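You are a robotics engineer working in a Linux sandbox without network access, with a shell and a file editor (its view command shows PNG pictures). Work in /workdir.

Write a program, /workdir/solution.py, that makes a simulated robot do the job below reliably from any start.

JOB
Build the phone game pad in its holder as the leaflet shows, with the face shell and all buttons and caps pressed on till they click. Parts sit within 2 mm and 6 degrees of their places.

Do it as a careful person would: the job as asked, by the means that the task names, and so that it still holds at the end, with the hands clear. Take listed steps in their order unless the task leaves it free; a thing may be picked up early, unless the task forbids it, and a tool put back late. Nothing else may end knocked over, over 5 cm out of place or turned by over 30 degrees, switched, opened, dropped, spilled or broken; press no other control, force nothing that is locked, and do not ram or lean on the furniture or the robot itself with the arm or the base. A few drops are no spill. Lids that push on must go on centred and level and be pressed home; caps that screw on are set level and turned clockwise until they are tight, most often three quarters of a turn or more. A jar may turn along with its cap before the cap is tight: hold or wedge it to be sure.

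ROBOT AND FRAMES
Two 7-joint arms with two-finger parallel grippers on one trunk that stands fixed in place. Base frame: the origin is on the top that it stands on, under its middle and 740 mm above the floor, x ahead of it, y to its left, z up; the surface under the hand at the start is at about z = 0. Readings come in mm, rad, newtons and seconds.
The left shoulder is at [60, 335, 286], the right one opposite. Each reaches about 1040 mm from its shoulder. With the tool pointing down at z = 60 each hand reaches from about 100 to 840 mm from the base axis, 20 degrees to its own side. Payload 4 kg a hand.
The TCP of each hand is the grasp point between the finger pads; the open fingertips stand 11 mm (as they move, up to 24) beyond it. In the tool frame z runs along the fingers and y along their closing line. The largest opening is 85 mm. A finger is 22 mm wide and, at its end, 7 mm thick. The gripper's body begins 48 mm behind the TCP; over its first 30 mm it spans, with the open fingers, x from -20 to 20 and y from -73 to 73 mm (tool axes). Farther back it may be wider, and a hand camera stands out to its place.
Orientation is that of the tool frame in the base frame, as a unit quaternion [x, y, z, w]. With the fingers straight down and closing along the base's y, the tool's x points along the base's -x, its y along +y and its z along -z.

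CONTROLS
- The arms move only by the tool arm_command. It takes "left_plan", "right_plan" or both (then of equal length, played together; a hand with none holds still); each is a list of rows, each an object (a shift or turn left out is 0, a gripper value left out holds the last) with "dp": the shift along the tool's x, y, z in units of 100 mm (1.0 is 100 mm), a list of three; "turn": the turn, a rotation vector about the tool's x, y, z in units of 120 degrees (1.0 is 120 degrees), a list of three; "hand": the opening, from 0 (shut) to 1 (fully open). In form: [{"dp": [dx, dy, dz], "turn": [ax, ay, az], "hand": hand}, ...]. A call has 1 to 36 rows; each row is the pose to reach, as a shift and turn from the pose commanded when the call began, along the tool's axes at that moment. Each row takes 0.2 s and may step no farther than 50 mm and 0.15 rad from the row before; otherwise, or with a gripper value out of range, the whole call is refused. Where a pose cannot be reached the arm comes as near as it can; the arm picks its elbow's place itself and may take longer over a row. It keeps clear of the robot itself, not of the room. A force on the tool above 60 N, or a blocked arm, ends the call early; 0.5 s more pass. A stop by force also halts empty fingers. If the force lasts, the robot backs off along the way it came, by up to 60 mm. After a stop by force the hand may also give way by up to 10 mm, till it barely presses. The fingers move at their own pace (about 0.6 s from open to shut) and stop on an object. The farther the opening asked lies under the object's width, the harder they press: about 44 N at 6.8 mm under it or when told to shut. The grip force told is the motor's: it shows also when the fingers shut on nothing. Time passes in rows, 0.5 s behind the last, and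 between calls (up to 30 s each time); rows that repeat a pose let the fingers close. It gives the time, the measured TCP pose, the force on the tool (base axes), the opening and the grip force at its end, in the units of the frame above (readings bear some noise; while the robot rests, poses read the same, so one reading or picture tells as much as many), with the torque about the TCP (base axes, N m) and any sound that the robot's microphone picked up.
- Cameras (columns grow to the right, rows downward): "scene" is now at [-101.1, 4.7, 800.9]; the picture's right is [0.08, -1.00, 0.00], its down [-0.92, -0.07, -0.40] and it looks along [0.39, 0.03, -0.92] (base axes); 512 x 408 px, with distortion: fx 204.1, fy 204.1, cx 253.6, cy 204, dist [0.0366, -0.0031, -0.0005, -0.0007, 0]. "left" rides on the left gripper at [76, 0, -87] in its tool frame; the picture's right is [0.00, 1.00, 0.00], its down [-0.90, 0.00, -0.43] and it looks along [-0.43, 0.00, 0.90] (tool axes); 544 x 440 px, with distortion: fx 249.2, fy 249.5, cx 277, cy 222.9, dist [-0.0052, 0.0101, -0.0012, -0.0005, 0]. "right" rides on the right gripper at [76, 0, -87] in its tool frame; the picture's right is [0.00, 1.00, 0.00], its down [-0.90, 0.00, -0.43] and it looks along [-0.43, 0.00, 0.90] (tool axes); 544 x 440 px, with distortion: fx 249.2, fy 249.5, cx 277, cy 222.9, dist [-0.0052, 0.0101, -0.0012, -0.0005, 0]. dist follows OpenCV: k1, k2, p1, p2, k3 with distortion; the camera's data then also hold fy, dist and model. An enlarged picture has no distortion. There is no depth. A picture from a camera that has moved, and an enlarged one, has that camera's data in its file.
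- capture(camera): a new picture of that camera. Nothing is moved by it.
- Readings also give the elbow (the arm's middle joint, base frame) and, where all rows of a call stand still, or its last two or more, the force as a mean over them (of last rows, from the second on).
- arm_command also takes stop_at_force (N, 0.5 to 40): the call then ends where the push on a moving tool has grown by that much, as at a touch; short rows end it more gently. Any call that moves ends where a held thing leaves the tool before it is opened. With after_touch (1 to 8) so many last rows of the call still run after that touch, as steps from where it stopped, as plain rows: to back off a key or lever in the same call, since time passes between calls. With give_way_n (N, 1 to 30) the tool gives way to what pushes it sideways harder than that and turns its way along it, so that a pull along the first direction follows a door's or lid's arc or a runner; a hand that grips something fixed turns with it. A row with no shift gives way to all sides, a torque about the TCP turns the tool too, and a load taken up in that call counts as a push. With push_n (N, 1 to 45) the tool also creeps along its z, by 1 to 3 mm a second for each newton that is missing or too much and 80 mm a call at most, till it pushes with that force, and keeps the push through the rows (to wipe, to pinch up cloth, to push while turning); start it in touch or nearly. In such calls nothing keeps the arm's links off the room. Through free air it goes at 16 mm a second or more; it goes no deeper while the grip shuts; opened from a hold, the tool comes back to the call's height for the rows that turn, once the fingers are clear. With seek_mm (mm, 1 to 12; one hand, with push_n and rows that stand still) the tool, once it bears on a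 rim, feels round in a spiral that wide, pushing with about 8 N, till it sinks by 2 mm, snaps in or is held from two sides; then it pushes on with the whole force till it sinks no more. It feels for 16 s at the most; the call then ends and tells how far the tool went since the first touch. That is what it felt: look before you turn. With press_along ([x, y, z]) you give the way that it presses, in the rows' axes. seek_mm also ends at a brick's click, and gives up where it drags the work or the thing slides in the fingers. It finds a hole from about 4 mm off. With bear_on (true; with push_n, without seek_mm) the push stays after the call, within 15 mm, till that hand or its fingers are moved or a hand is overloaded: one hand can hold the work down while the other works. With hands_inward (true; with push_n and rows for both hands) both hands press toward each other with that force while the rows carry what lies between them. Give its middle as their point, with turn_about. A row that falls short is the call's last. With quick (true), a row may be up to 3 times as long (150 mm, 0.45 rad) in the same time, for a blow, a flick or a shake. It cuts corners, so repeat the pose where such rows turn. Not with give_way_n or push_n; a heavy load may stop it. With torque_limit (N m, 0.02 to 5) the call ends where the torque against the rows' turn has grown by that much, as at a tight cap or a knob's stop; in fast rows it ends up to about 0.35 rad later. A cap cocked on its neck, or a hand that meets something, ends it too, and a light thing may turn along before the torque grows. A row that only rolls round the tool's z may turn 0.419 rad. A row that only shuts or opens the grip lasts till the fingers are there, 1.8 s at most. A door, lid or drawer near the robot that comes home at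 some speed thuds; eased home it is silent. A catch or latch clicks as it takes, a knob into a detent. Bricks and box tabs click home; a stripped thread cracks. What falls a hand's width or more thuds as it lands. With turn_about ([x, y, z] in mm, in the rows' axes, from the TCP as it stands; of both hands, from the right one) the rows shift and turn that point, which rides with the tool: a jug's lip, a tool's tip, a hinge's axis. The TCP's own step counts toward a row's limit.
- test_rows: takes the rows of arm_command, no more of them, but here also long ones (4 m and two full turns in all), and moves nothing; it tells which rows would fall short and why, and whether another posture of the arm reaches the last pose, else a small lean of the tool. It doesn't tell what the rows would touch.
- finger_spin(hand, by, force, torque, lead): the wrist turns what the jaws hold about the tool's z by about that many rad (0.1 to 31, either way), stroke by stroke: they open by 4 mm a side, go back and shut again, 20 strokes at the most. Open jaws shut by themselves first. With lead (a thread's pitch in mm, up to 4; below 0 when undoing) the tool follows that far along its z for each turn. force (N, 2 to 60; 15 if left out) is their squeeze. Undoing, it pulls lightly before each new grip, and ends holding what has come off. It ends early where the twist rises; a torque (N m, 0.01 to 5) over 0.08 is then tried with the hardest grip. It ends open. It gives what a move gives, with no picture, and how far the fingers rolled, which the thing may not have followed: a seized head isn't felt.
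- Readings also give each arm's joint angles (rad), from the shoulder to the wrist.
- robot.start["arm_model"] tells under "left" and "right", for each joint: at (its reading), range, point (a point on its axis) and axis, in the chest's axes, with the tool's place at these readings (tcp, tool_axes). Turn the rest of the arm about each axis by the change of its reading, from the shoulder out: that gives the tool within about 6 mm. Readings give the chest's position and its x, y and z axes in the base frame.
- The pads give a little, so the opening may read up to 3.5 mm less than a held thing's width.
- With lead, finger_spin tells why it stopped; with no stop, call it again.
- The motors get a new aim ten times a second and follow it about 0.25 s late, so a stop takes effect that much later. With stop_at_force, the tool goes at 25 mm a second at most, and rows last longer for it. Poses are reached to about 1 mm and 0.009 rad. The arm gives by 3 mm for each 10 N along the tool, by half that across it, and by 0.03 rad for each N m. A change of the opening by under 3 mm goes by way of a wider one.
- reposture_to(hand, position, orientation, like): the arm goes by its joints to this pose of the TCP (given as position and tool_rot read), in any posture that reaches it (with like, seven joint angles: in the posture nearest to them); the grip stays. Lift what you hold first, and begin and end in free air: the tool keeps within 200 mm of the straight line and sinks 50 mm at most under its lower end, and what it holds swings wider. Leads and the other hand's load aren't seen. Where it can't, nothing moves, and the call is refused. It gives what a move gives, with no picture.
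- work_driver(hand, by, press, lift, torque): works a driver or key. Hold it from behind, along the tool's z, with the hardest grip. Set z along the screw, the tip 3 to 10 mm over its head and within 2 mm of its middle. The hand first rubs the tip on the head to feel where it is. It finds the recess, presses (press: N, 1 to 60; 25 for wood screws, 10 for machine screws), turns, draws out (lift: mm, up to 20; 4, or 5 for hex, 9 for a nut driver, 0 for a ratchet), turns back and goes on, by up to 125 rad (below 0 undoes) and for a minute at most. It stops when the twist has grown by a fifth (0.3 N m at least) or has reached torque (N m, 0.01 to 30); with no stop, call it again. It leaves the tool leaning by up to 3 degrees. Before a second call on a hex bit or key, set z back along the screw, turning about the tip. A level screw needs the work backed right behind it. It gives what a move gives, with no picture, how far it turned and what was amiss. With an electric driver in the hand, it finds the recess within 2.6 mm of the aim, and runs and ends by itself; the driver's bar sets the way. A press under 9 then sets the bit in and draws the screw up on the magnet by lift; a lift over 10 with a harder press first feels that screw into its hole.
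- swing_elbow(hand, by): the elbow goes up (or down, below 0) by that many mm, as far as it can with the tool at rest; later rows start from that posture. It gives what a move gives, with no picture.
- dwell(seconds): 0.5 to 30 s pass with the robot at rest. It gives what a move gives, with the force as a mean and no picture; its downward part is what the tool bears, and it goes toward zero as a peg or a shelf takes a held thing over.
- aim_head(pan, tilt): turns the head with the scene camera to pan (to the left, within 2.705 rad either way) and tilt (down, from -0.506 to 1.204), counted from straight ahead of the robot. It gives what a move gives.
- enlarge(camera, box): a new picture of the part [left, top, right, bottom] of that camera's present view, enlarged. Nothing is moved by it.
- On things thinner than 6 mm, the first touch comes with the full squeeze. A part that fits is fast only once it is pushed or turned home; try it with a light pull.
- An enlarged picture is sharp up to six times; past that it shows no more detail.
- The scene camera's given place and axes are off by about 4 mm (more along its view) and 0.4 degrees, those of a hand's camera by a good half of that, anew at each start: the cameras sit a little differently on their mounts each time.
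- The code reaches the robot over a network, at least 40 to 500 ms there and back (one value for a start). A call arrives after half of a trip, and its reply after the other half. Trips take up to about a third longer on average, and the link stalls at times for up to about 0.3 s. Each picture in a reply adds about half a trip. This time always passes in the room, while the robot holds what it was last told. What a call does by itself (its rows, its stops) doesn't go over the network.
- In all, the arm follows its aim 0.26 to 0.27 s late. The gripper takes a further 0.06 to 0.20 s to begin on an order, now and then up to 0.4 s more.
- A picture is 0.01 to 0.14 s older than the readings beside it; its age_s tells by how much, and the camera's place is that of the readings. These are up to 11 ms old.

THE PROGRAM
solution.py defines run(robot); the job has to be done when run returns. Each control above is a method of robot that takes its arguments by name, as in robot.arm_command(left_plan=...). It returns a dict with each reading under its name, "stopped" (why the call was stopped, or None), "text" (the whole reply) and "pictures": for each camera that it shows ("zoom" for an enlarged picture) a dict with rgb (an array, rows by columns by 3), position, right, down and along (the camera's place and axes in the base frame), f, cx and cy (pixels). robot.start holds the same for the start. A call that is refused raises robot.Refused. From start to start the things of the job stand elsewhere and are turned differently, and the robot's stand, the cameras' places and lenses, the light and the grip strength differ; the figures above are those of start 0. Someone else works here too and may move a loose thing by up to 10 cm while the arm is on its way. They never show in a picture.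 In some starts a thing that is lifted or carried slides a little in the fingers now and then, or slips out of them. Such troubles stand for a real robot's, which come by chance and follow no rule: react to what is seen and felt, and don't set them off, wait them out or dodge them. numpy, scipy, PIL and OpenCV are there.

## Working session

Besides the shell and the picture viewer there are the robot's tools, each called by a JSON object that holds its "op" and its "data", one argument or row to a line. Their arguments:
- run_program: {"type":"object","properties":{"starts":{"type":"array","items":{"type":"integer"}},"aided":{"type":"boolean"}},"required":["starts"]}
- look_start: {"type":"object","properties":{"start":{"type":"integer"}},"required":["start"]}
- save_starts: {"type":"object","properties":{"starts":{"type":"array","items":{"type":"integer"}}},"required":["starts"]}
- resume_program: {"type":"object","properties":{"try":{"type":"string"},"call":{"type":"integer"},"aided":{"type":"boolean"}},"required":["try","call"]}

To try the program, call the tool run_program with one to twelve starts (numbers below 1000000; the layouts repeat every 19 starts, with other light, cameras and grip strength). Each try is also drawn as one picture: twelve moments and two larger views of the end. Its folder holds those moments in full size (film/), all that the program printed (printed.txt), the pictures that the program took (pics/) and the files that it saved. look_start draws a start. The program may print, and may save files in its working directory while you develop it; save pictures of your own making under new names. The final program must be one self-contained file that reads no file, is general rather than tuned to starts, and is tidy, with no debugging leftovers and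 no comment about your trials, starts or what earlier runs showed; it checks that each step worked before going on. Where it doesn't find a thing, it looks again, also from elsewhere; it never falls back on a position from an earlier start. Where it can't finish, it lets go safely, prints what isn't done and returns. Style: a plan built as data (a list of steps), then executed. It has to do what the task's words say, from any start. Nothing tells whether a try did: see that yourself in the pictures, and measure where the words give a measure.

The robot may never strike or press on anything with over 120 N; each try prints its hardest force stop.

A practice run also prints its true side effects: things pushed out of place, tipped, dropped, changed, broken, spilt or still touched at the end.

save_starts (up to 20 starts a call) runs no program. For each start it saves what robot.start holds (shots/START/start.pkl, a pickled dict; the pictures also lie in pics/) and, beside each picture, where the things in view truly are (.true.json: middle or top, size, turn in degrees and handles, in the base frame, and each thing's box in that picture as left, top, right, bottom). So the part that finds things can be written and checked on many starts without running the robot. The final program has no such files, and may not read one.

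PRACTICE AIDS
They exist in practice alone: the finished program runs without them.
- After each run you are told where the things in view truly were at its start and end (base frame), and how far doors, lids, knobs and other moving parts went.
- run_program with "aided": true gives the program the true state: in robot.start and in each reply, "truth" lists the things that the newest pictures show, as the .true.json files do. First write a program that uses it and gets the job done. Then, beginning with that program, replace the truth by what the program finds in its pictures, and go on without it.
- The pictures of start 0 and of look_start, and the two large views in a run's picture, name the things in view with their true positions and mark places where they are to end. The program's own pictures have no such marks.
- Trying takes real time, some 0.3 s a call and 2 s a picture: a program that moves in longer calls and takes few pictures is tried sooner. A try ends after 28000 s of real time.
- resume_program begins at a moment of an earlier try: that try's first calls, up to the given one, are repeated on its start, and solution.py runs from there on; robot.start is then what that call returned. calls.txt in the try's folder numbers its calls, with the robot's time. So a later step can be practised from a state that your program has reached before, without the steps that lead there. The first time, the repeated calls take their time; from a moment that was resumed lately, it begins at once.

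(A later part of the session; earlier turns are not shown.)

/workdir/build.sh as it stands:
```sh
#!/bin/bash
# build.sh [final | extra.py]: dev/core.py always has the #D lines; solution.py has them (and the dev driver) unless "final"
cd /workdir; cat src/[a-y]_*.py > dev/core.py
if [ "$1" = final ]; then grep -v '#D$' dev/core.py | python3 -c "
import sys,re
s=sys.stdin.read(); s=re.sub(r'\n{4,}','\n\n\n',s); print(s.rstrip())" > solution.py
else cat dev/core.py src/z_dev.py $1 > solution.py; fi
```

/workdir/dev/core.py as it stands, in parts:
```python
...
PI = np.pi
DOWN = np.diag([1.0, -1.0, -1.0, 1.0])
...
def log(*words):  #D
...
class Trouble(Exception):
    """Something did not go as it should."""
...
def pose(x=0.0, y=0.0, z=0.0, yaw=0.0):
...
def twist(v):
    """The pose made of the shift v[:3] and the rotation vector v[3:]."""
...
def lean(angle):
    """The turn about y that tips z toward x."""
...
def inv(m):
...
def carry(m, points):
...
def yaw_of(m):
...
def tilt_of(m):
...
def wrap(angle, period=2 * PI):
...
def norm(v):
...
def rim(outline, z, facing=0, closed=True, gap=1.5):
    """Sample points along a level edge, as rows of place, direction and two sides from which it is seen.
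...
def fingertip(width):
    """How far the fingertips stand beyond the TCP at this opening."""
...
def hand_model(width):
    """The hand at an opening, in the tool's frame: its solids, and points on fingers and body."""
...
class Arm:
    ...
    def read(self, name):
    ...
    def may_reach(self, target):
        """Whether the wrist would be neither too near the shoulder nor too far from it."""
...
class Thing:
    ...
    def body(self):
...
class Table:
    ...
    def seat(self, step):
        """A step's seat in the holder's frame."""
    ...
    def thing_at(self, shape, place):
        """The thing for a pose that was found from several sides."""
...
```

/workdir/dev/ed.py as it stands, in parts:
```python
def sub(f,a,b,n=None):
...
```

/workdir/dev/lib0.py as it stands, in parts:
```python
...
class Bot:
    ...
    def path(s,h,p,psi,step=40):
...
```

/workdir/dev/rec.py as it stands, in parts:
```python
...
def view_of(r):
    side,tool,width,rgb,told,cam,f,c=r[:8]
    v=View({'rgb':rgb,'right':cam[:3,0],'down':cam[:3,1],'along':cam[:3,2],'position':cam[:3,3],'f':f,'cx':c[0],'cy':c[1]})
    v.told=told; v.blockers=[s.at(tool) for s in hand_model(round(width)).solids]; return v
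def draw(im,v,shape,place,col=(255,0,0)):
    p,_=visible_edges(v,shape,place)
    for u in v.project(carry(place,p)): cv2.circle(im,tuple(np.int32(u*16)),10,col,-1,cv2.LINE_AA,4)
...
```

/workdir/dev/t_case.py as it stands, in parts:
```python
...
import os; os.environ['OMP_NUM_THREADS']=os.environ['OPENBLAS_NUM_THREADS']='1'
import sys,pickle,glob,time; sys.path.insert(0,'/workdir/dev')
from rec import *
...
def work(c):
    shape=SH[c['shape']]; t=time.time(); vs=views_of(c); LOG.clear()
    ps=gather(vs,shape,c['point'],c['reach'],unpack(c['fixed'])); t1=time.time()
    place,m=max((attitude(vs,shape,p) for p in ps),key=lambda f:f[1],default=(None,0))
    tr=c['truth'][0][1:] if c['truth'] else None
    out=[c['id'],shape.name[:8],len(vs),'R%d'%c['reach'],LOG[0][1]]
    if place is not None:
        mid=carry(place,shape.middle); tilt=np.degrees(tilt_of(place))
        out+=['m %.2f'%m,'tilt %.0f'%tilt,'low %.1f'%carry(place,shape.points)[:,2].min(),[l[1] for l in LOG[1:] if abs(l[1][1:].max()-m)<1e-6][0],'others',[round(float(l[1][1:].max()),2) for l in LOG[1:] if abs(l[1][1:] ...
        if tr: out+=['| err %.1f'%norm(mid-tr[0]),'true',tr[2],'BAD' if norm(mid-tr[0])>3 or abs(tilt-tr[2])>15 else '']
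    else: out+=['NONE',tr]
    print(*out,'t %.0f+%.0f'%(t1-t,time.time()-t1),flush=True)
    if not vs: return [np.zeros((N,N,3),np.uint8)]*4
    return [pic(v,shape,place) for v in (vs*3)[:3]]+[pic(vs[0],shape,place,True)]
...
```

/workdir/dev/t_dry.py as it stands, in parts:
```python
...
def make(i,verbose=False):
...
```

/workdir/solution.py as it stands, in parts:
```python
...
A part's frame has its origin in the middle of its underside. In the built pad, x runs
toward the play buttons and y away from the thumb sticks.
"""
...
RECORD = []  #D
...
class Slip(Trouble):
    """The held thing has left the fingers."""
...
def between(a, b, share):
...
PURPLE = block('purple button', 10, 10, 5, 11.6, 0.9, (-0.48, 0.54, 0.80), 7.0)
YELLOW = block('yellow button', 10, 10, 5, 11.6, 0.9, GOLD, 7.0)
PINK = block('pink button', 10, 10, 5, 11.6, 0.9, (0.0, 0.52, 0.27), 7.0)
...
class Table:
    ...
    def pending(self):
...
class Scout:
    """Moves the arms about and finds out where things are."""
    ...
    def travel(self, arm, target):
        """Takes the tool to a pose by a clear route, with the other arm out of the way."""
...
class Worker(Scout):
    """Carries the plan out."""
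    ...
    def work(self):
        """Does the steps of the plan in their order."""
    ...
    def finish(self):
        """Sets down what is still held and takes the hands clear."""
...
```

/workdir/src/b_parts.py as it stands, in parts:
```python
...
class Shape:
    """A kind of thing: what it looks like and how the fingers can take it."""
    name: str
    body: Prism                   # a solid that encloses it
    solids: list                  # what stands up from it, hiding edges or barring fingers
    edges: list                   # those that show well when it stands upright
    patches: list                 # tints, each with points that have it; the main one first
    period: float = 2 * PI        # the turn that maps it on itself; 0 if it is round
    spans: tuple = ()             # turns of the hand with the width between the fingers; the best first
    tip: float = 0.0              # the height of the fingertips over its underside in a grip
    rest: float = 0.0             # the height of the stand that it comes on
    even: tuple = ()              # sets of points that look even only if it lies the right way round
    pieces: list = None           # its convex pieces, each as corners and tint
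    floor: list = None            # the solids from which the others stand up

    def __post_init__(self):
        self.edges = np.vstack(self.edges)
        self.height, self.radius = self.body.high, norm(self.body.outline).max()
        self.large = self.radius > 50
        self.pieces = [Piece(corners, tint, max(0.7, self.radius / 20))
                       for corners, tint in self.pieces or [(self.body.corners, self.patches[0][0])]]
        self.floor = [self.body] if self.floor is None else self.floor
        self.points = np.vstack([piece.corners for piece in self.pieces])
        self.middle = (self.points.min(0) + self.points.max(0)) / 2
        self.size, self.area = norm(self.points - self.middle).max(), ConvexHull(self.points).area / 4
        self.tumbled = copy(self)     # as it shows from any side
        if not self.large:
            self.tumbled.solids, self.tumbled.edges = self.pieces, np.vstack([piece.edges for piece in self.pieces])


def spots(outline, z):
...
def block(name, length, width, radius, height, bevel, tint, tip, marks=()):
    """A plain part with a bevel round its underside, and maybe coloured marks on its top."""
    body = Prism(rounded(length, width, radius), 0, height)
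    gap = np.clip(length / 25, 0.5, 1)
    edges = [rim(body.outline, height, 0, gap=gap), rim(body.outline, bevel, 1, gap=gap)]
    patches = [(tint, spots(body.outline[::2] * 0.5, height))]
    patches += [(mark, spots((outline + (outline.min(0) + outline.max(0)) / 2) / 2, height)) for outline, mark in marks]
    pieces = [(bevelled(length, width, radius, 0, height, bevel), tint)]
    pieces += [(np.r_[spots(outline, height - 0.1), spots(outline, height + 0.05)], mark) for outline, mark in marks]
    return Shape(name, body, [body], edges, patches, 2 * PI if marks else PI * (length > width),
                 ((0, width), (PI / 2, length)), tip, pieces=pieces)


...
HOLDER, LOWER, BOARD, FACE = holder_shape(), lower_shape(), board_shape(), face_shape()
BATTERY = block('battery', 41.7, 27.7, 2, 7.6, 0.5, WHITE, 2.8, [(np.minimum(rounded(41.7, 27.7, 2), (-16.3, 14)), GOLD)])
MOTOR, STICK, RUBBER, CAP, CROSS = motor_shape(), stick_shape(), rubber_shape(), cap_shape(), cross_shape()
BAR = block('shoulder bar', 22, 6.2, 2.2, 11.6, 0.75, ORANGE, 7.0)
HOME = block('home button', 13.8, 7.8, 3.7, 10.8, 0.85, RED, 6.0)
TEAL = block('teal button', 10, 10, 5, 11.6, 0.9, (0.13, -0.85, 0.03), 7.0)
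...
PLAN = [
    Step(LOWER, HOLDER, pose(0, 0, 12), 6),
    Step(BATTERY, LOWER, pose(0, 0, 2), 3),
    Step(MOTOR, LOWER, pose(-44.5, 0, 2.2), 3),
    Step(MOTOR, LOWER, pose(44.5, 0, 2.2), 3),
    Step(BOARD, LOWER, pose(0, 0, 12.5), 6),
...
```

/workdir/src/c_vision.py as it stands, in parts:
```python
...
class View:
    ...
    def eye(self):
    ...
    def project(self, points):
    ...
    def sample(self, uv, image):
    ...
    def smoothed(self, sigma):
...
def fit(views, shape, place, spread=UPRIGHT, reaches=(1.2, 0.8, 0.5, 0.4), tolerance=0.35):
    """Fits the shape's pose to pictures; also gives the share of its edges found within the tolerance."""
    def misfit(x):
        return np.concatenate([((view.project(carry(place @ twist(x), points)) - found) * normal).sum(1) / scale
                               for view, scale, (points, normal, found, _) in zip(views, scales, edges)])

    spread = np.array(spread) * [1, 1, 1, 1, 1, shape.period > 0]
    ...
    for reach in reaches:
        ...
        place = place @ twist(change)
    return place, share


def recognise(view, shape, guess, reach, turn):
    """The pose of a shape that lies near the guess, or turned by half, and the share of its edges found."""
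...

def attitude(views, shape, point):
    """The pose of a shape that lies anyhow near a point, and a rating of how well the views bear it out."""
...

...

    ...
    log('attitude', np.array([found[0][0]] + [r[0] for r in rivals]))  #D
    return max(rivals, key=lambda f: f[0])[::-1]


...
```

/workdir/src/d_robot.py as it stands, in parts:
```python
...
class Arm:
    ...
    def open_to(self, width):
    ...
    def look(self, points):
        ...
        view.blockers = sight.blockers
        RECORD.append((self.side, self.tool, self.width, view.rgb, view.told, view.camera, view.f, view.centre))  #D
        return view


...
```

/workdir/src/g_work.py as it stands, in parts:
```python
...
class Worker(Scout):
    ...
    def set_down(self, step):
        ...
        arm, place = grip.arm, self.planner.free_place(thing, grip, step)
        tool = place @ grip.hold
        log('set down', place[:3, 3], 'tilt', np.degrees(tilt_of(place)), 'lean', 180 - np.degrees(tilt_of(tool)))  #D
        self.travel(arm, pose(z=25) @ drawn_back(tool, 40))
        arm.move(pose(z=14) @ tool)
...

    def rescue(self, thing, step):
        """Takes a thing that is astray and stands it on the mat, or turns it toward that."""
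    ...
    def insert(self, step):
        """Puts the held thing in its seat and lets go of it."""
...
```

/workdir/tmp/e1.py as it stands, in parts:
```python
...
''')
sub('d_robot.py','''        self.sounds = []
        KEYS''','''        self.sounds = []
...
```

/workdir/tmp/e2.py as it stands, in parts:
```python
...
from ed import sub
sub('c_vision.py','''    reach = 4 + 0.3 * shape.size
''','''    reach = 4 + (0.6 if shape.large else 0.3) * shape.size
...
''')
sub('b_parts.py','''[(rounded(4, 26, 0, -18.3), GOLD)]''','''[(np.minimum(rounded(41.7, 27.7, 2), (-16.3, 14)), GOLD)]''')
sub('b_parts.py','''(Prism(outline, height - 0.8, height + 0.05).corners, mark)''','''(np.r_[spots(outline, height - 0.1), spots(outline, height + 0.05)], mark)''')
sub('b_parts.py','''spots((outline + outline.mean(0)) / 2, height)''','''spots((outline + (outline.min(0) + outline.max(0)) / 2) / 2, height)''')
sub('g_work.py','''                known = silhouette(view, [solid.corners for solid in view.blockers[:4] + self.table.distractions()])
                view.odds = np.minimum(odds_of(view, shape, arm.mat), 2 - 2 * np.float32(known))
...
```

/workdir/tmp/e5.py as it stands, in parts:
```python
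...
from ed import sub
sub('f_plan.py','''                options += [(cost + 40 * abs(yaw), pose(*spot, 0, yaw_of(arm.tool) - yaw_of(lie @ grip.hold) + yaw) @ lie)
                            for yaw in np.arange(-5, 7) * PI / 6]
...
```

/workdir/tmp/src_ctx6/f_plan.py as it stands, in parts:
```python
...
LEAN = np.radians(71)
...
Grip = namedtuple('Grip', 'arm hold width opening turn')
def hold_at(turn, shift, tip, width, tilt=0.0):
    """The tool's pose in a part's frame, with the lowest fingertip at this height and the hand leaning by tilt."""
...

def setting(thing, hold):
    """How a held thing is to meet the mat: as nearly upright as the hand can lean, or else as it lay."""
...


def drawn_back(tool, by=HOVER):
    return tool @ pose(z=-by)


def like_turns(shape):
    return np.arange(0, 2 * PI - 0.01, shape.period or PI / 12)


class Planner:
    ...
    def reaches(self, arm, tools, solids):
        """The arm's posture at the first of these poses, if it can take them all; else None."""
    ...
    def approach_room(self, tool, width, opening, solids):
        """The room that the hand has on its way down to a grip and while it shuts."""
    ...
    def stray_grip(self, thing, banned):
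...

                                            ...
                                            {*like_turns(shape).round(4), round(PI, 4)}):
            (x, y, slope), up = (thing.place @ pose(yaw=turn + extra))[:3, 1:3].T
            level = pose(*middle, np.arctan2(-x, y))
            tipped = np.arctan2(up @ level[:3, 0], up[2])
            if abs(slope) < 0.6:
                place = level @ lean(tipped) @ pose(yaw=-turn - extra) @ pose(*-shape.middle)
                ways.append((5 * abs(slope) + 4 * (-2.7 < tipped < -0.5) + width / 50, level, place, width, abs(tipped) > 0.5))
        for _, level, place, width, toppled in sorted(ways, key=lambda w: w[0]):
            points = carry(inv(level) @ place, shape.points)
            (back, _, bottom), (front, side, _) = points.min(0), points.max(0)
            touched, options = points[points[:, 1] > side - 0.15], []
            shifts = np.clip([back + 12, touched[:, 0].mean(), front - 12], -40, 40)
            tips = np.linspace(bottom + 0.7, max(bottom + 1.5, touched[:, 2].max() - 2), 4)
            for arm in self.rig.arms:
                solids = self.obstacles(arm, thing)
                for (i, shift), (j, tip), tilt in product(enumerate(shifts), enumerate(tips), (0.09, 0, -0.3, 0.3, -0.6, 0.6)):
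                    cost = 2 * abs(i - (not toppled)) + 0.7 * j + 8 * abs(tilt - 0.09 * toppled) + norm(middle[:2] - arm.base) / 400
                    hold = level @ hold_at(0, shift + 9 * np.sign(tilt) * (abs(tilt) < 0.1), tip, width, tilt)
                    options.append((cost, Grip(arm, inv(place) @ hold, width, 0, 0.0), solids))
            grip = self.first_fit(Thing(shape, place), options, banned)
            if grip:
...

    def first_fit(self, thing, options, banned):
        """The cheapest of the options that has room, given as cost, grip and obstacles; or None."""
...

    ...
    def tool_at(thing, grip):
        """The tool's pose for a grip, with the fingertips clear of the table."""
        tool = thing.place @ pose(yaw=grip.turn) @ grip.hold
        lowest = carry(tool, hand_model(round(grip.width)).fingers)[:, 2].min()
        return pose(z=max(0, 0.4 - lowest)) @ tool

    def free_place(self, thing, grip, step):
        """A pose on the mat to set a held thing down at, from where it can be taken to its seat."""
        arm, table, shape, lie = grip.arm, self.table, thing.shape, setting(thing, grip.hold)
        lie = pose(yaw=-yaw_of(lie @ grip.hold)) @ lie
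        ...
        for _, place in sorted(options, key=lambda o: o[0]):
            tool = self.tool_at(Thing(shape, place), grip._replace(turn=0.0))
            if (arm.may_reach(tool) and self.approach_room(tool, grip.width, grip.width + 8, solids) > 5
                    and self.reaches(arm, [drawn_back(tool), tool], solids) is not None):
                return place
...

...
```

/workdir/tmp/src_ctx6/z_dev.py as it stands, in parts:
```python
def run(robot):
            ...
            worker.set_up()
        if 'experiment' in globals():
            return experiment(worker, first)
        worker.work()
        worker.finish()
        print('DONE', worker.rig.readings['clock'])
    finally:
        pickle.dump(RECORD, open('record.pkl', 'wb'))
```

View /workdir/tmp/rec.png

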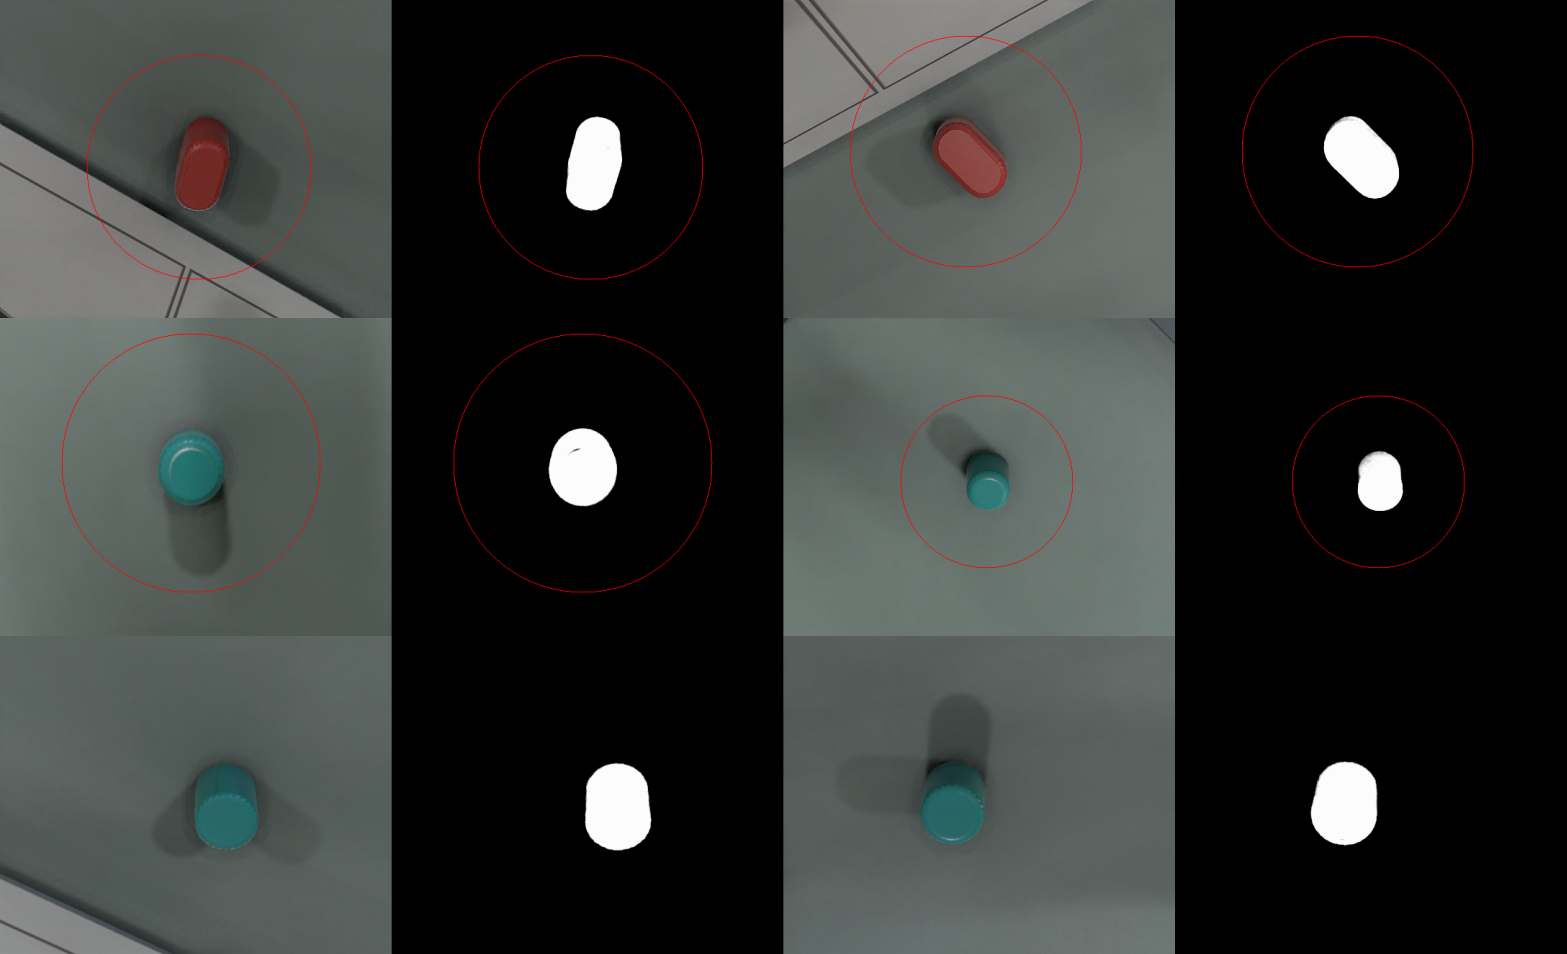

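```bash
cd /workdir && cat > tmp/e3.py <<'EOF'
import sys; sys.path.insert(0,'/workdir/dev')
from ed import sub
sub('b_parts.py','''    floor: list = None            # the solids from which the others stand up
''','''    floor: list = None            # the solids from which the others stand up
    plain: bool = False           # whether only a bevel tells its underside from its top
''')
sub('b_parts.py','''((0, width), (PI / 2, length)), tip, pieces=pieces)''','''((0, width), (PI / 2, length)), tip, pieces=pieces, plain=not marks)''')
sub('b_parts.py','''        self.tumbled = copy(self)     # as it shows from any side
''','''        self.overturn = pose(*self.middle) @ DOWN @ pose(*-self.middle)
        self.tumbled = copy(self)     # as it shows from any side
''')
sub('c_vision.py','''def attitude(views, shape, point):''','''def bevel_shows(views, shape, place):
    """Whether the upper end of a plain part that stands at this pose has a bevel round it."""
    def contrast(view, inset):
        points = edge[:, :3] - inset * edge[:, 6:9]
        uv, ahead = (view.project(carry(place, points + k * edge[:, 3:6])) for k in (0, 0.3))
        normal = (ahead - uv)[:, ::-1] * [1, -1] / norm(ahead - uv)[:, None]
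        a, b = view.sample(np.array([uv - 0.6 * normal, uv + 0.6 * normal]), view.smoothed(0.7))
        return np.sqrt(norm(a - b) / (norm(a + b) / 2 + 20)).mean()

    edge = rim(shape.body.outline, shape.height, 1, gap=0.5)
    outer, inner = (max(np.mean([contrast(view, inset) for view in views]) for inset in insets)
                    for insets in ((0, 0.15), (1, 1.25, 1.5, 1.75)))
    log('bevel', (inner / outer) ** 2)  #D
    return inner > 0.62 * outer


def attitude(views, shape, point):''')
sub('c_vision.py','''    return max(rivals, key=lambda f: f[0])[::-1]
''','''    rating, place = max(rivals, key=lambda f: f[0])
    if shape.plain and abs(place[2, 2]) > 0.94:
        x, y, z = carry(place, shape.middle) - shape.middle
        place = pose(x, y, z * (z > 3), yaw_of(place))
        if bevel_shows(views, shape, place):
            place = place @ shape.overturn
    return place, rating
''')
s=open('/workdir/src/f_plan.py').read()
a=s.index('def setting('); b=s.index('def drawn_back(')
s=s[:a]+'''def setting(thing, hold, most=LEAN):
    """How a held thing is to meet the mat: as nearly upright as the hand can lean."""
    if not thing.astray:
        return np.eye(4)
    up = inv(hold)[:3, 2]
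    needed = wrap(np.arctan2(up[0], -up[2]) - 0.7 * PI) + 0.7 * PI
    lie = lean(-np.clip(needed, -0.6, most) if needed < 1.3 * PI else 0) @ DOWN @ inv(hold)
    return pose(*-carry(lie, thing.shape.middle)[:2], -carry(lie, thing.shape.points)[:, 2].min()) @ lie


def stray_holds(thing, lying, width):
    """The holds, each with a cost, for a thing that lies at this pose in a frame in which the fingers close along y.

    A good hold has the pads well on the thing, and sets it down upright without letting it fall.
    """
    shape, points = thing.shape, carry(lying, thing.shape.points)
    touched = points[points[:, 1] > points[:, 1].max() - 0.15]
    (back, _, _), (front, _, top), bottom = touched.min(0), touched.max(0), points[:, 2].min()
    touched = np.linspace((touched.min(0) + touched.max(0)) / 2, touched, 8).reshape(-1, 3)
    shifts = np.linspace(-40, 40, 9) if shape.large else np.arange(back - 10, front + 18, 2.5)
    tips = np.linspace(bottom + 0.7, max(bottom + 1.5, top - 2), 4)
    for tilt, shift, tip in product((0, 0.09, -0.3, 0.3, -0.6, 0.6), shifts, tips):
        hold = inv(lying) @ hold_at(0, shift, tip, width, tilt)
        pad = carry(inv(lying @ hold), touched)
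        depth = np.minimum(11 - np.abs(pad[:, 0]), fingertip(width) - pad[:, 2]).max()
        if depth > 1.4:
            lie = setting(thing, hold)
            fall = max(0, 0.4 - carry(lie @ hold, spots([(-11, 0), (11, 0)], fingertip(width)))[:, 2].min())
            askew = min(5, tilt_of(lie) * (2.5 if shape.height < shape.radius / 2 else 7))
            yield askew + 0.35 * fall + 0.8 * max(0, 5 - depth) + 1.5 * abs(tilt) + 0.03 * abs(shift), hold


'''+s[b:]
a=s.index('                ways.append((5 * abs(slope)'); b=s.index('            grip = self.first_fit(Thing(shape, place)')
s=s[:a]+'''                ways.append((5 * abs(slope) + 4 * (-2.7 < tipped < -0.5) + width / 50, level, place, width))
        obstacles = {arm: self.obstacles(arm, thing) for arm in self.rig.arms}
        for _, level, place, width in sorted(ways, key=lambda w: w[0]):
            options = [(cost + norm(middle[:2] - arm.base) / 400, Grip(arm, hold, width, 0, 0.0), solids)
                       for cost, hold in stray_holds(thing, inv(level) @ place, width) for arm, solids in obstacles.items()]
'''+s[b:]
open('/workdir/src/f_plan.py','w').write(s)
sub('f_plan.py','''    def free_place(self, thing, grip, step):
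        """A pose on the mat to set a held thing down at, from where it can be taken to its seat."""
        arm, table, shape, lie = grip.arm, self.table, thing.shape, setting(thing, grip.hold)''','''    def free_place(self, thing, grip, step, most=LEAN):
        """A pose on the mat to set a held thing down at, from where it can be taken to its seat."""
        arm, table, shape, lie = grip.arm, self.table, thing.shape, setting(thing, grip.hold, most)''')
sub('f_plan.py','''                return place
        raise Trouble('there is no free''','''                return place
        if thing.astray and most > 0.5:
            return self.free_place(thing, grip, step, most - 0.4)
        raise Trouble('there is no free''')
sub('g_work.py','''        tool = place @ grip.hold
        log('set down',''','''        tool = self.planner.tool_at(Thing(thing.shape, place), grip)
        log('set down',''')
EOF
python3 tmp/e3.py && ./build.sh && sed -i "s/\[l\[1\] for l in LOG\[1:\] if abs(l\[1\]\[1:\].max()-m)<1e-6\]\[0\],'others',\[round(float(l\[1\]\[1:\].max()),2) for l in LOG\[1:\] if abs(l\[1\]\[1:\].max()-m)>1e-6\]/*[np.round(l[1],2) for l in LOG[1:]]/" dev/t_case.py && python3 dev/t_case.py 01 2>&1 | grep -E 'but|should|yellow|purple' | cut -c1-150; cat > dev/t_stray.py <<'EOF'
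from t_dry import *
rng=np.random.default_rng(0)
for i in map(int,sys.argv[1:]):
    for shape,turn,tilt in ((TEAL,0,90),(BAR,PI/2,90),(CAP,0,63),(CAP,0,90),(CAP,0,180),(CROSS,PI/4,55),(CROSS,0,180),(STICK,0,90),(MOTOR,0,90),(HOME,PI/2,180),(HOME,PI/2,90),(BATTERY,0,180),(RUBBER,0,180),(RUBBER,0,90),(FACE,0,8),(BOARD,PI/2,14)):
        W=make(i,False); T=W.table; t=next(t for t in T.loose if t.shape is shape); T.loose.remove(t)
        if shape.rest: T.stands=[]
        P=pose(*t.place[:2,3],0,yaw_of(t.place) if shape.large else rng.uniform(0,6.28))@pose(yaw=-turn)@lean(np.radians(tilt))@pose(yaw=turn)
        t=T.thing_at(shape,pose(z=-carry(P,shape.points)[:,2].min())@P); T.loose.append(t); t0=time.time()
        out=[]; core.log=lambda *w: out.append(w) if w[0] in('set down','stray grip') else 0
        try: W.rescue(t,next(s for s in PLAN if s.shape is shape))
        except Trouble as e: out.append(('FAIL',e))
        print(i,shape.name[:8],tilt,*[np.round(x,0) if isinstance(x,(float,np.ndarray)) else x for w in out for x in w],'cpu %.1f'%(time.time()-t0),'sim %d'%W.clock[0])
EOF
python3 - <<'EOF'
import sys; sys.path.insert(0,'/workdir/dev')
from ed import sub
sub('g_work.py',"""'lean', 180 - np.degrees(tilt_of(tool)))  #D""","""'lean', 180 - np.degrees(tilt_of(tool)), 'fall', (tool - place @ grip.hold)[2, 3])  #D""")
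EOF
./build.sh; grep -n "clock" dev/fake.py | head -3; python3 dev/t_stray.py 0 2>&1 | cut -c1-200
```

```text
016_20:0 home but 3 R21 [1.19] m 0.85 tilt 0 low 0.0 [1.   0.85 0.74 0.74] 0.1 | err 1.1 true 0  t 0+1
016_20:2 yellow b 3 R19 [1.35] m 0.95 tilt 0 low 0.0 [1.06 0.95 0.88 0.88] 0.1 | err 155.0 true 0 BAD t 0+1
016_21:1 pink but 3 R19 [1.32] m 0.97 tilt 0 low 0.0 [1.   0.97 0.86 0.86] 0.13 t 0+1
016_22:1 shoulder 3 R25 [] NONE ([408.0, -204.0, 6.0], 95.0, 0) t 0+0
016_22:0 purple b 3 R19 [1.32] m 0.95 tilt 0 low 0.0 [0.97 0.95 0.84 0.85] 0.15 t 0+1
016_23:0 home but 3 R21 [1.21] m 0.84 tilt 0 low 0.0 [0.98 0.84 0.72 0.72] 0.28 | err 0.9 true 0  t 0+1
016_23:2 shoulder 3 R25 [0.93] m 0.89 tilt 0 low 0.0 [1.06 0.89 0.77 0.78] 0.03 | err 0.6 true 0  t 0+1
016_24:0 teal but 3 R19 [1.4] m 0.95 tilt 0 low 0.0 [1.02 0.95 0.89 0.9 ] 0.21 | err 400.7 true 0 BAD t 0+1
016_25:0 shoulder 3 R25 [0.96] m 0.92 tilt 0 low 0.0 [1.1  0.92 0.84 0.84] 0.02 | err 0.4 true 0  t 0+1
017_20:3 home but 3 R21 [1.27] m 0.93 tilt 180 low 0.0 [0.98 0.93 0.91 0.92] 0.48 | err 1.1 true 180  t 0+1
017_20:6 shoulder 3 R25 [1.17] m 0.92 tilt 84 low 19.4 [1.09 0.92 0.88 0.89] | err 0.7 true 82  t 0+1
017_21:3 shoulder 3 R25 [1.24] m 0.94 tilt 92 low -0.2 [1.05 0.94 0.91 0.91] | err 0.6 true 90  t 0+1
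017_21:5 pink but 3 R19 [1.51] m 0.94 tilt 88 low 0.6 [1.04 0.94 0.85 0.87] | err 1.2 true 90  t 0+1
017_21:9 yellow b 3 R19 [1.39] m 1.00 tilt 90 low 11.9 [1.03 1.   0.9  0.92] | err 1.0 true 90  t 0+1
017_23:11 teal but 3 R19 [1.33] m 0.78 tilt 180 low 0.0 [0.94 0.77 0.78 0.77] 0.63 | err 0.7 true 180  t 0+1
017_25:7 shoulder 3 R25 [0.71] m 0.98 tilt 0 low 0.0 [1.06 0.98 0.84 0.84] 0.02 | err 0.4 true 0  t 0+1
017_25:9 home but 3 R21 [1.51] m 0.99 tilt 92 low 0.3 [0.97 0.99 0.91 0.93] | err 0.5 true 90  t 0+1
0 teal but 90 stray grip left [468.  33.  24.] width 10 20 lean 0.0 set down [463.  85.   1.] tilt 19.0 lean 71.0 fall 0.0 cpu 3.2 sim 46
0 shoulder 90 stray grip left [412.  91.  24.] width 22 32 lean 0.0 set down [479.  85.   1.] tilt 19.0 lean 71.0 fall 0.0 cpu 2.6 sim 44
0 thumb ca 63 stray grip right [ 318. -383.   28.] width 18 28 lean 5.0 set down [464. 116.   0.] tilt 0.0 lean 58.0 fall 7.0 cpu 0.5 sim 40
0 thumb ca 90 stray grip right [ 325. -383.   29.] width 18 28 lean 17.0 set down [461. 113.   2.] tilt 25.0 lean 48.0 fall 4.0 cpu 8.6 sim 40
0 thumb ca 180 stray grip right [ 314. -386.   24.] width 18 28 lean 0.0 set down [460. 111.  16.] tilt 132.0 lean 48.0 fall 0.0 cpu 8.3 sim 38
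0 directio 55 stray grip right [ 450. -102.   35.] width 22.0 32.0 lean 0.0 set down [464. 116.   0.] tilt 0.0 lean 55.0 fall 0.0 cpu 0.5 sim 44
0 directio 180 stray grip right [447. -93.  24.] width 22.0 32.0 lean 0.0 set down [ 444. -114.   15.] tilt 109.0 lean 71.0 fall 0.0 cpu 2.5 sim 49
0 stick mo 90 stray grip right [482. -39.  31.] width 16 26 lean 17.0 set down [ 447. -189.    0.] tilt 2.0 lean 71.0 fall 0.0 FAIL the right arm cannot get there cpu 0.4 sim 27
0 rumble m 90 stray grip left [528. 327.  27.] width 24 34 lean 17.0 set down [462. 117.   3.] tilt 25.0 lean 48.0 fall 1.0 cpu 7.0 sim 45
0 home but 180 stray grip right [409. -46.  27.] width 8.0 18.0 lean 0.0 set down [461. 113.  12.] tilt 132.0 lean 48.0 fall 0.0 cpu 8.5 sim 43
0 home but 90 stray grip right [400. -52.  24.] width 14.0 24.0 lean 0.0 set down [399. -62.   1.] tilt 19.0 lean 71.0 fall 0.0 cpu 1.8 sim 50
0 battery 180 stray grip left [468. 546.  24.] width 28.0 38.0 lean 0.0 set down [461. 135.  22.] tilt 109.0 lean 71.0 fall 0.0 cpu 2.3 sim 43
0 contact  180 stray grip left [310. 406.  24.] width 33 43 lean 0.0 set down [478. 102.  17.] tilt 109.0 lean 71.0 fall 0.0 cpu 1.1 sim 42
0 contact  90 stray grip left [317. 408.  34.] width 33 43 lean 0.0 set down [463. 117.  11.] tilt 42.0 lean 48.0 fall 0.0 cpu 6.3 sim 38
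0 face she 8 stray grip right [ 260. -241.   30.] width 60 70 lean 5.0 set down [ 320. -236.    0.] tilt 0.0 lean 3.0 fall 0.0 cpu 0.1 sim 37
0 circuit  14 FAIL no hand can get at the fallen circuit board cpu 0.0 sim 14
```

```bash
cd /workdir && cat > tmp/e4.py <<'EOF'
import sys; sys.path.insert(0,'/workdir/dev')
from ed import sub
s=open('/workdir/src/f_plan.py').read()
a=s.index('def stray_holds('); b=s.index('def drawn_back(')
s=s[:a]+'''def off_table(tool, width):
    """The tool's pose, raised if need be so that the fingertips are clear of the table."""
    return pose(z=max(0, 0.4 - carry(tool, hand_model(round(width)).fingers)[:, 2].min())) @ tool


def stray_holds(thing, frame, held, width):
    """The holds, each with a cost, with the fingers closing along a frame's y and pressing a thing into the held pose.

    A good hold has both pads well on the thing, and sets it down upright without letting it fall.
    """
    shape = thing.shape
    across = carry(inv(frame) @ held, shape.points)[:, 1]
    sides = [carry(inv(frame) @ thing.place, shape.points[y > y.max() - 0.15]) for y in (across, -across)]
    sides = [np.linspace((side.min(0) + side.max(0)) / 2, side, 8).reshape(-1, 3) for side in sides]
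    (back, _, bottom), (front, _, top) = np.vstack(sides).min(0), np.vstack(sides).max(0)
    shifts = np.linspace(-45, 45, 7) if shape.large else np.arange(back - 10, front + 18, 2.5)
    for tilt, shift, tip in product((0, 0.09, -0.3, 0.3, -0.6, 0.6), shifts, np.arange(top - 1.8, bottom - 5, -1.7)):
        tool = off_table(frame @ hold_at(0, shift, tip, width, tilt), width)
        pads = [carry(inv(tool) @ frame, side) for side in sides]
        depth = min(np.minimum(11 - np.abs(pad[:, 0]), fingertip(width) - pad[:, 2]).max() for pad in pads)
        if depth > 1:
            hold = inv(held) @ tool
            lie = setting(thing, hold)
            fall, askew = (off_table(lie @ hold, width) - lie @ hold)[2, 3], tilt_of(lie)
            topples = askew + 5 * (askew > 1.4) if shape.height < shape.radius / 2 else min(6, 7 * askew)
            yield topples + 0.35 * fall + 0.8 * max(0, 5 - depth) + 1.5 * abs(tilt) + 0.03 * abs(shift), hold


'''+s[b:]
a=s.index('            (x, y, slope), up ='); b=s.index('    def first_fit(')
s=s[:a]+'''            (x, y, slope), up = (thing.place @ pose(yaw=turn + extra))[:3, 1:3].T
            for roll in {0, np.arcsin(slope) * (abs(slope) > 0.14)} if abs(slope) < 0.6 else ():
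                frame = pose(*middle, np.arctan2(-x, y)) @ twist([0, 0, 0, roll, 0, 0])
                tipped = np.arctan2(up @ frame[:3, 0], up @ frame[:3, 2])
                held = frame @ lean(tipped) @ pose(yaw=-turn - extra) @ pose(*-shape.middle)
                ways.append((6 * abs(slope) - abs(roll) + 4 * (-2.7 < tipped < -0.5) + width / 50, frame, held, width))
        obstacles = {arm: self.obstacles(arm, thing) for arm in self.rig.arms}
        for _, frame, held, width in sorted(ways, key=lambda w: w[0]):
            options = [(cost + norm(middle[:2] - arm.base) / 400, Grip(arm, hold, width, 0, 0.0), solids)
                       for cost, hold in stray_holds(thing, frame, held, width) for arm, solids in obstacles.items()]
            grip = self.first_fit(Thing(shape, held), options, banned)
            if grip:
                thing.place = held
                return grip
        return None

'''+s[b:]
open('/workdir/src/f_plan.py','w').write(s)
sub('f_plan.py','''        """The tool's pose for a grip, with the fingertips clear of the table."""
        tool = thing.place @ pose(yaw=grip.turn) @ grip.hold
        lowest = carry(tool, hand_model(round(grip.width)).fingers)[:, 2].min()
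        return pose(z=max(0, 0.4 - lowest)) @ tool
''','''        """The tool's pose for a grip."""
        return off_table(thing.place @ pose(yaw=grip.turn) @ grip.hold, grip.width)
''')
sub('f_plan.py','''            tool = self.tool_at(Thing(shape, place), grip._replace(turn=0.0))
            if (arm.may_reach(tool) and self.approach_room(tool, grip.width, grip.width + 8, solids) > 5
                    and self.reaches(arm, [drawn_back(tool), tool], solids) is not None):''','''            tool = off_table(place @ grip.hold, grip.width)
            if (arm.may_reach(tool) and self.approach_room(tool, grip.width, grip.width + 8, solids) > 4.5
                    and self.reaches(arm, [above(tool), tool], solids) is not None):''')
sub('f_plan.py','''def like_turns(''','''def above(tool):
    """The pose from which the tool comes down to set a thing on the mat."""
    return pose(z=25) @ drawn_back(tool, 30)


def like_turns(''')
sub('g_work.py','''        tool = self.planner.tool_at(Thing(thing.shape, place), grip)
''','''        tool = off_table(place @ grip.hold, grip.width)
''')
sub('g_work.py','pose(z=25) @ drawn_back(tool, 40)','above(tool)',2)
EOF
python3 tmp/e4.py && ./build.sh && python3 dev/t_stray.py 0 2>&1 | cut -c1-200
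```

```text
0 teal but 90 stray grip left [468.  33.  25.] width 10 20 lean 0.0 set down [463.  85.   1.] tilt 19.0 lean 71.0 fall 0.0 cpu 3.6 sim 46
0 shoulder 90 stray grip left [412.  91.  24.] width 22 32 lean 0.0 set down [463.  85.   1.] tilt 19.0 lean 71.0 fall 0.0 cpu 1.9 sim 43
0 thumb ca 63 stray grip right [ 318. -383.   29.] width 18 28 lean 5.0 set down [464. 116.   0.] tilt 0.0 lean 58.0 fall 6.0 cpu 0.5 sim 40
0 thumb ca 90 stray grip right [ 325. -383.   31.] width 18 28 lean 17.0 set down [ 463. -189.    0.] tilt 2.0 lean 71.0 fall 6.0 cpu 2.1 sim 44
0 thumb ca 180 stray grip right [ 314. -386.   25.] width 18 28 lean 0.0 set down [ 459. -194.   13.] tilt 109.0 lean 71.0 fall 0.0 cpu 0.6 sim 41
0 directio 55 stray grip right [449. -99.  37.] width 22.0 32.0 lean 0.0 set down [464. 116.   0.] tilt 0.0 lean 55.0 fall 0.0 cpu 0.6 sim 44
0 directio 180 stray grip right [447. -93.  24.] width 22.0 32.0 lean 0.0 set down [ 444. -114.   15.] tilt 109.0 lean 71.0 fall 0.0 cpu 2.5 sim 49
0 stick mo 90 stray grip right [482. -39.  31.] width 16 26 lean 17.0 set down [ 463. -173.    0.] tilt 2.0 lean 71.0 fall 0.0 cpu 2.0 sim 46
0 rumble m 90 stray grip left [528. 327.  27.] width 24 34 lean 17.0 set down [463. 227.   0.] tilt 2.0 lean 71.0 fall 4.0 cpu 0.9 sim 53
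0 home but 180 stray grip right [409. -46.  29.] width 8.0 18.0 lean 0.0 set down [ 460. -161.   10.] tilt 109.0 lean 71.0 fall 0.0 cpu 2.7 sim 47
0 home but 90 stray grip right [400. -52.  24.] width 14.0 24.0 lean 0.0 set down [399. -62.   1.] tilt 19.0 lean 71.0 fall 0.0 cpu 1.8 sim 50
0 battery 180 stray grip left [486. 546.  26.] width 28.0 38.0 lean 34.0 set down [461. 135.  20.] tilt 75.0 lean 71.0 fall 0.0 cpu 4.5 sim 47
0 contact  180 stray grip left [316. 399.  26.] width 33 43 lean 34.0 set down [463. 225.  16.] tilt 75.0 lean 71.0 fall 0.0 cpu 0.8 sim 42
0 contact  90 stray grip left [317. 408.  37.] width 33 43 lean 0.0 set down [463. 227.   5.] tilt 19.0 lean 71.0 fall 0.0 cpu 1.2 sim 43
0 face she 8 stray grip right [ 260. -241.   34.] width 60 70 lean 5.0 set down [ 320. -236.    0.] tilt 0.0 lean 3.0 fall 0.0 cpu 0.2 sim 37
0 circuit  14 stray grip left [388. 297.  20.] width 55 65 lean 0.0 set down [384. 276.   0.] tilt 0.0 lean 0.0 fall 7.0 cpu 0.1 sim 38
```

```bash
cd /workdir && cat > tmp/e5.py <<'EOF'
import sys; sys.path.insert(0,'/workdir/dev')
from ed import sub
sub('f_plan.py','product((0, 0.09, -0.3, 0.3, -0.6, 0.6), shifts','product((0, 0.1, 0.2, -0.3, 0.33, -0.6, 0.6), shifts')
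sub('f_plan.py','else min(6, 7 * askew)','else min(7, 35 * askew ** 2)')
sub('d_robot.py','self.width, view.rgb, view.told',"self.width, cv2.imencode('.jpg', view.rgb, [1, 95, cv2.IMWRITE_JPEG_SAMPLING_FACTOR, cv2.IMWRITE_JPEG_SAMPLING_FACTOR_444])[1], view.told")
sub('z_dev.py',"""        pickle.dump(RECORD, open('record.pkl', 'wb'))""","""        pickle.dump(RECORD, open('record.pkl', 'wb'))
        print('.' * 3000)""")
sub('z_dev.py',"""        if 'experiment' in globals():
            return experiment(worker, first)
        worker.work()
        worker.finish()
        print('DONE', worker.rig.readings['clock'])
""","""        if 'experiment' in globals() and experiment(worker, first):
            return
        try:
            worker.work()
        except (Trouble, Overdue) as e:
            print('STOPPED', e)
        worker.finish()
        print('DONE', worker.rig.readings['clock'], [s.shape.name for s in worker.table.pending()])
    except Exception:
        print('CRASH', traceback.format_exc()[-1500:])
""")
EOF
python3 tmp/e5.py && sed -i "s/    v=View({'rgb':rgb,'right':cam/    rgb=cv2.imdecode(rgb,1) if rgb.ndim<3 else rgb\n    v=View({'rgb':rgb,'right':cam/" dev/rec.py && sed -i "s/p,_=visible_edges(v,shape,place)/p,_=visible_edges(v,shape.tumbled if place[2,2]<.999 else shape,place)/" dev/rec.py && cat > tmp/exp_slip.py <<'EOF'


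def experiment(w, first):
    """Lets go of some parts on purpose, so that the recovery can be tried."""
    import os
    n = int(os.getcwd().split('start')[-1])
    rng = np.random.default_rng(n)
    chosen = set(range(n % 4, 20, 4))
    pick, candidates = Worker.pick, Scout.candidates
    def dropping(self, thing, grip):
        pick(self, thing, grip)
        step = self.table.pending()[0]
        k = PLAN.index(step)
        if k not in chosen or thing.shape is not step.shape:
            return
        chosen.remove(k)
        grip = self.held[1]; arm = grip.arm
        phase = rng.choice(['lift', 'mid', 'seat'], p=[0.35, 0.35, 0.3])
        seat = drawn_back(arm.holder @ self.table.seat(step) @ grip.hold, 40)
        target = {'lift': arm.tool, 'mid': between(arm.tool, seat, rng.uniform(0.3, 0.8)), 'seat': pose(*rng.uniform(-15, 15, 2)) @ seat}[phase]
        a = rng.uniform(0, 6.28); amount = 0.1 if thing.shape.large else 0.4
        try:
            self.travel(arm, target @ twist([0, 0, 0, amount * np.cos(a), amount * np.sin(a), 0]))
        except Refusal:
            phase = 'lift*'
        print('=== DROP', k, thing.shape.name, phase, self.rig.readings['clock'])
        arm.open_to(grip.width + 14)
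        raise Slip('dropped on purpose')
    def with_truth(self, shape, point, reach):
        found = candidates(self, shape, point, reach)
        arm = max(self.rig.arms, key=lambda a: np.abs(a.joints - a.parked).max())
        name = 'play button' if shape in (TEAL, PURPLE, YELLOW, PINK) else shape.name
        truth = [t for t in self.rig.readings.get('truth', []) if name in t['name']]
        if found and truth:
            t = min(truth, key=lambda t: norm(np.array(t['centre']) - carry(found[0][0], shape.middle)))
            log('   truth', t['centre'], 'tilt', t.get('tilt'))
        return found
    Worker.pick, Scout.candidates = dropping, with_truth
EOF
./build.sh tmp/exp_slip.py && python3 dev/t_stray.py 3 2>&1 | cut -c1-200; python3 dev/t_dry.py 0 17 | cut -c1-250; python3 dev/t_cal.py 015_start24 | cut -c1-200; python3 -c "import ast;ast.parse(open('/workdir/solution.py').read())"; python3 -m pyflakes solution.py 2>&1 | head
```

```text
3 teal but 90 stray grip right [ 448. -293.   27.] width 10 20 lean 11.0 set down [ 511. -301.    1.] tilt 8.0 lean 71.0 fall 1.0 cpu 1.4 sim 46
3 shoulder 90 stray grip right [ 364. -180.   26.] width 22 32 lean 11.0 set down [223. 211.   0.] tilt 8.0 lean 71.0 fall 1.0 cpu 1.4 sim 45
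3 thumb ca 63 stray grip right [ 405. -285.   29.] width 18 28 lean 0.0 set down [448. -92.   0.] tilt 0.0 lean 63.0 fall 0.0 cpu 0.4 sim 42
3 thumb ca 90 stray grip right [ 407. -287.   31.] width 18 28 lean 11.0 set down [223. 211.   1.] tilt 8.0 lean 71.0 fall 1.0 cpu 1.2 sim 44
3 thumb ca 180 stray grip right [ 394. -290.   25.] width 18 28 lean 0.0 set down [222. 205.  13.] tilt 109.0 lean 71.0 fall 0.0 cpu 0.6 sim 42
3 directio 55 stray grip right [ 349. -243.   37.] width 22.0 32.0 lean 0.0 set down [432. 132.   0.] tilt 0.0 lean 55.0 fall 0.0 cpu 0.5 sim 42
3 directio 180 stray grip right [ 347. -237.   24.] width 22.0 32.0 lean 0.0 set down [222. 205.  15.] tilt 109.0 lean 71.0 fall 0.0 cpu 0.5 sim 48
3 stick mo 90 stray grip left [260. 267.  27.] width 16 26 lean 34.0 set down [448. -92.   0.] tilt 0.0 lean 56.0 fall 0.0 cpu 0.8 sim 43
3 rumble m 90 stray grip left [314. 443.  30.] width 24 34 lean 0.0 set down [243. 160.   6.] tilt 90.0 lean 0.0 fall 0.0 cpu 1.3 sim 38
3 home but 180 stray grip left [ 264. -254.   29.] width 8.0 18.0 lean 0.0 set down [ 222. -232.   10.] tilt 109.0 lean 71.0 fall 0.0 cpu 2.2 sim 48
3 home but 90 stray grip left [ 254. -261.   26.] width 14.0 24.0 lean 11.0 set down [ 223. -236.    0.] tilt 8.0 lean 71.0 fall 1.0 cpu 1.6 sim 47
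3 battery 180 stray grip left [211.  16.  26.] width 28.0 38.0 lean 34.0 set down [ 161. -105.   20.] tilt 75.0 lean 71.0 fall 0.0 cpu 1.9 sim 45
3 contact  180 stray grip left [532. 316.  24.] width 33 43 lean 0.0 set down [525. 290.  17.] tilt 109.0 lean 71.0 fall 0.0 cpu 2.4 sim 43
3 contact  90 stray grip left [539. 318.  37.] width 33 43 lean 0.0 set down [543. 291.   5.] tilt 19.0 lean 71.0 fall 0.0 cpu 2.6 sim 43
3 face she 8 stray grip right [ 583. -437.   31.] width 60 70 lean 0.0 set down [ 544. -380.    0.] tilt 0.0 lean 8.0 fall 0.0 cpu 0.2 sim 42
3 circuit  14 stray grip left [365. 221.  20.] width 55 65 lean 0.0 set down [400. 212.   0.] tilt 0.0 lean 0.0 fall 7.0 cpu 0.2 sim 40
0 sim 528 s cpu 5 s R L L L L L L L L L L L R R R R R R R R*thumb(t14) R
17 sim 593 s cpu 5 s R L L L L L L R L*stick(t14) L L R R L*shoul(t14) L L L L R R R L
python3.13: No module named pyflakesTraceback (most recent call last):
  File "/workdir/dev/t_cal.py", line 5, in <module>
    R=load(run); txt=open('/workdir/runs/%s/printed.txt'%run).read()
  File "/workdir/dev/rec.py", line 8, in load
    return pickle.load(open(glob.glob(f'/workdir/runs/{run}*/record.pkl')[0],'rb'))
                            ~~~~~~~~~~~~~~~~~~~~~~~~~~~~~~~~~~~~~~~~~~~~~^^^
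IndexError: list index out of range
```

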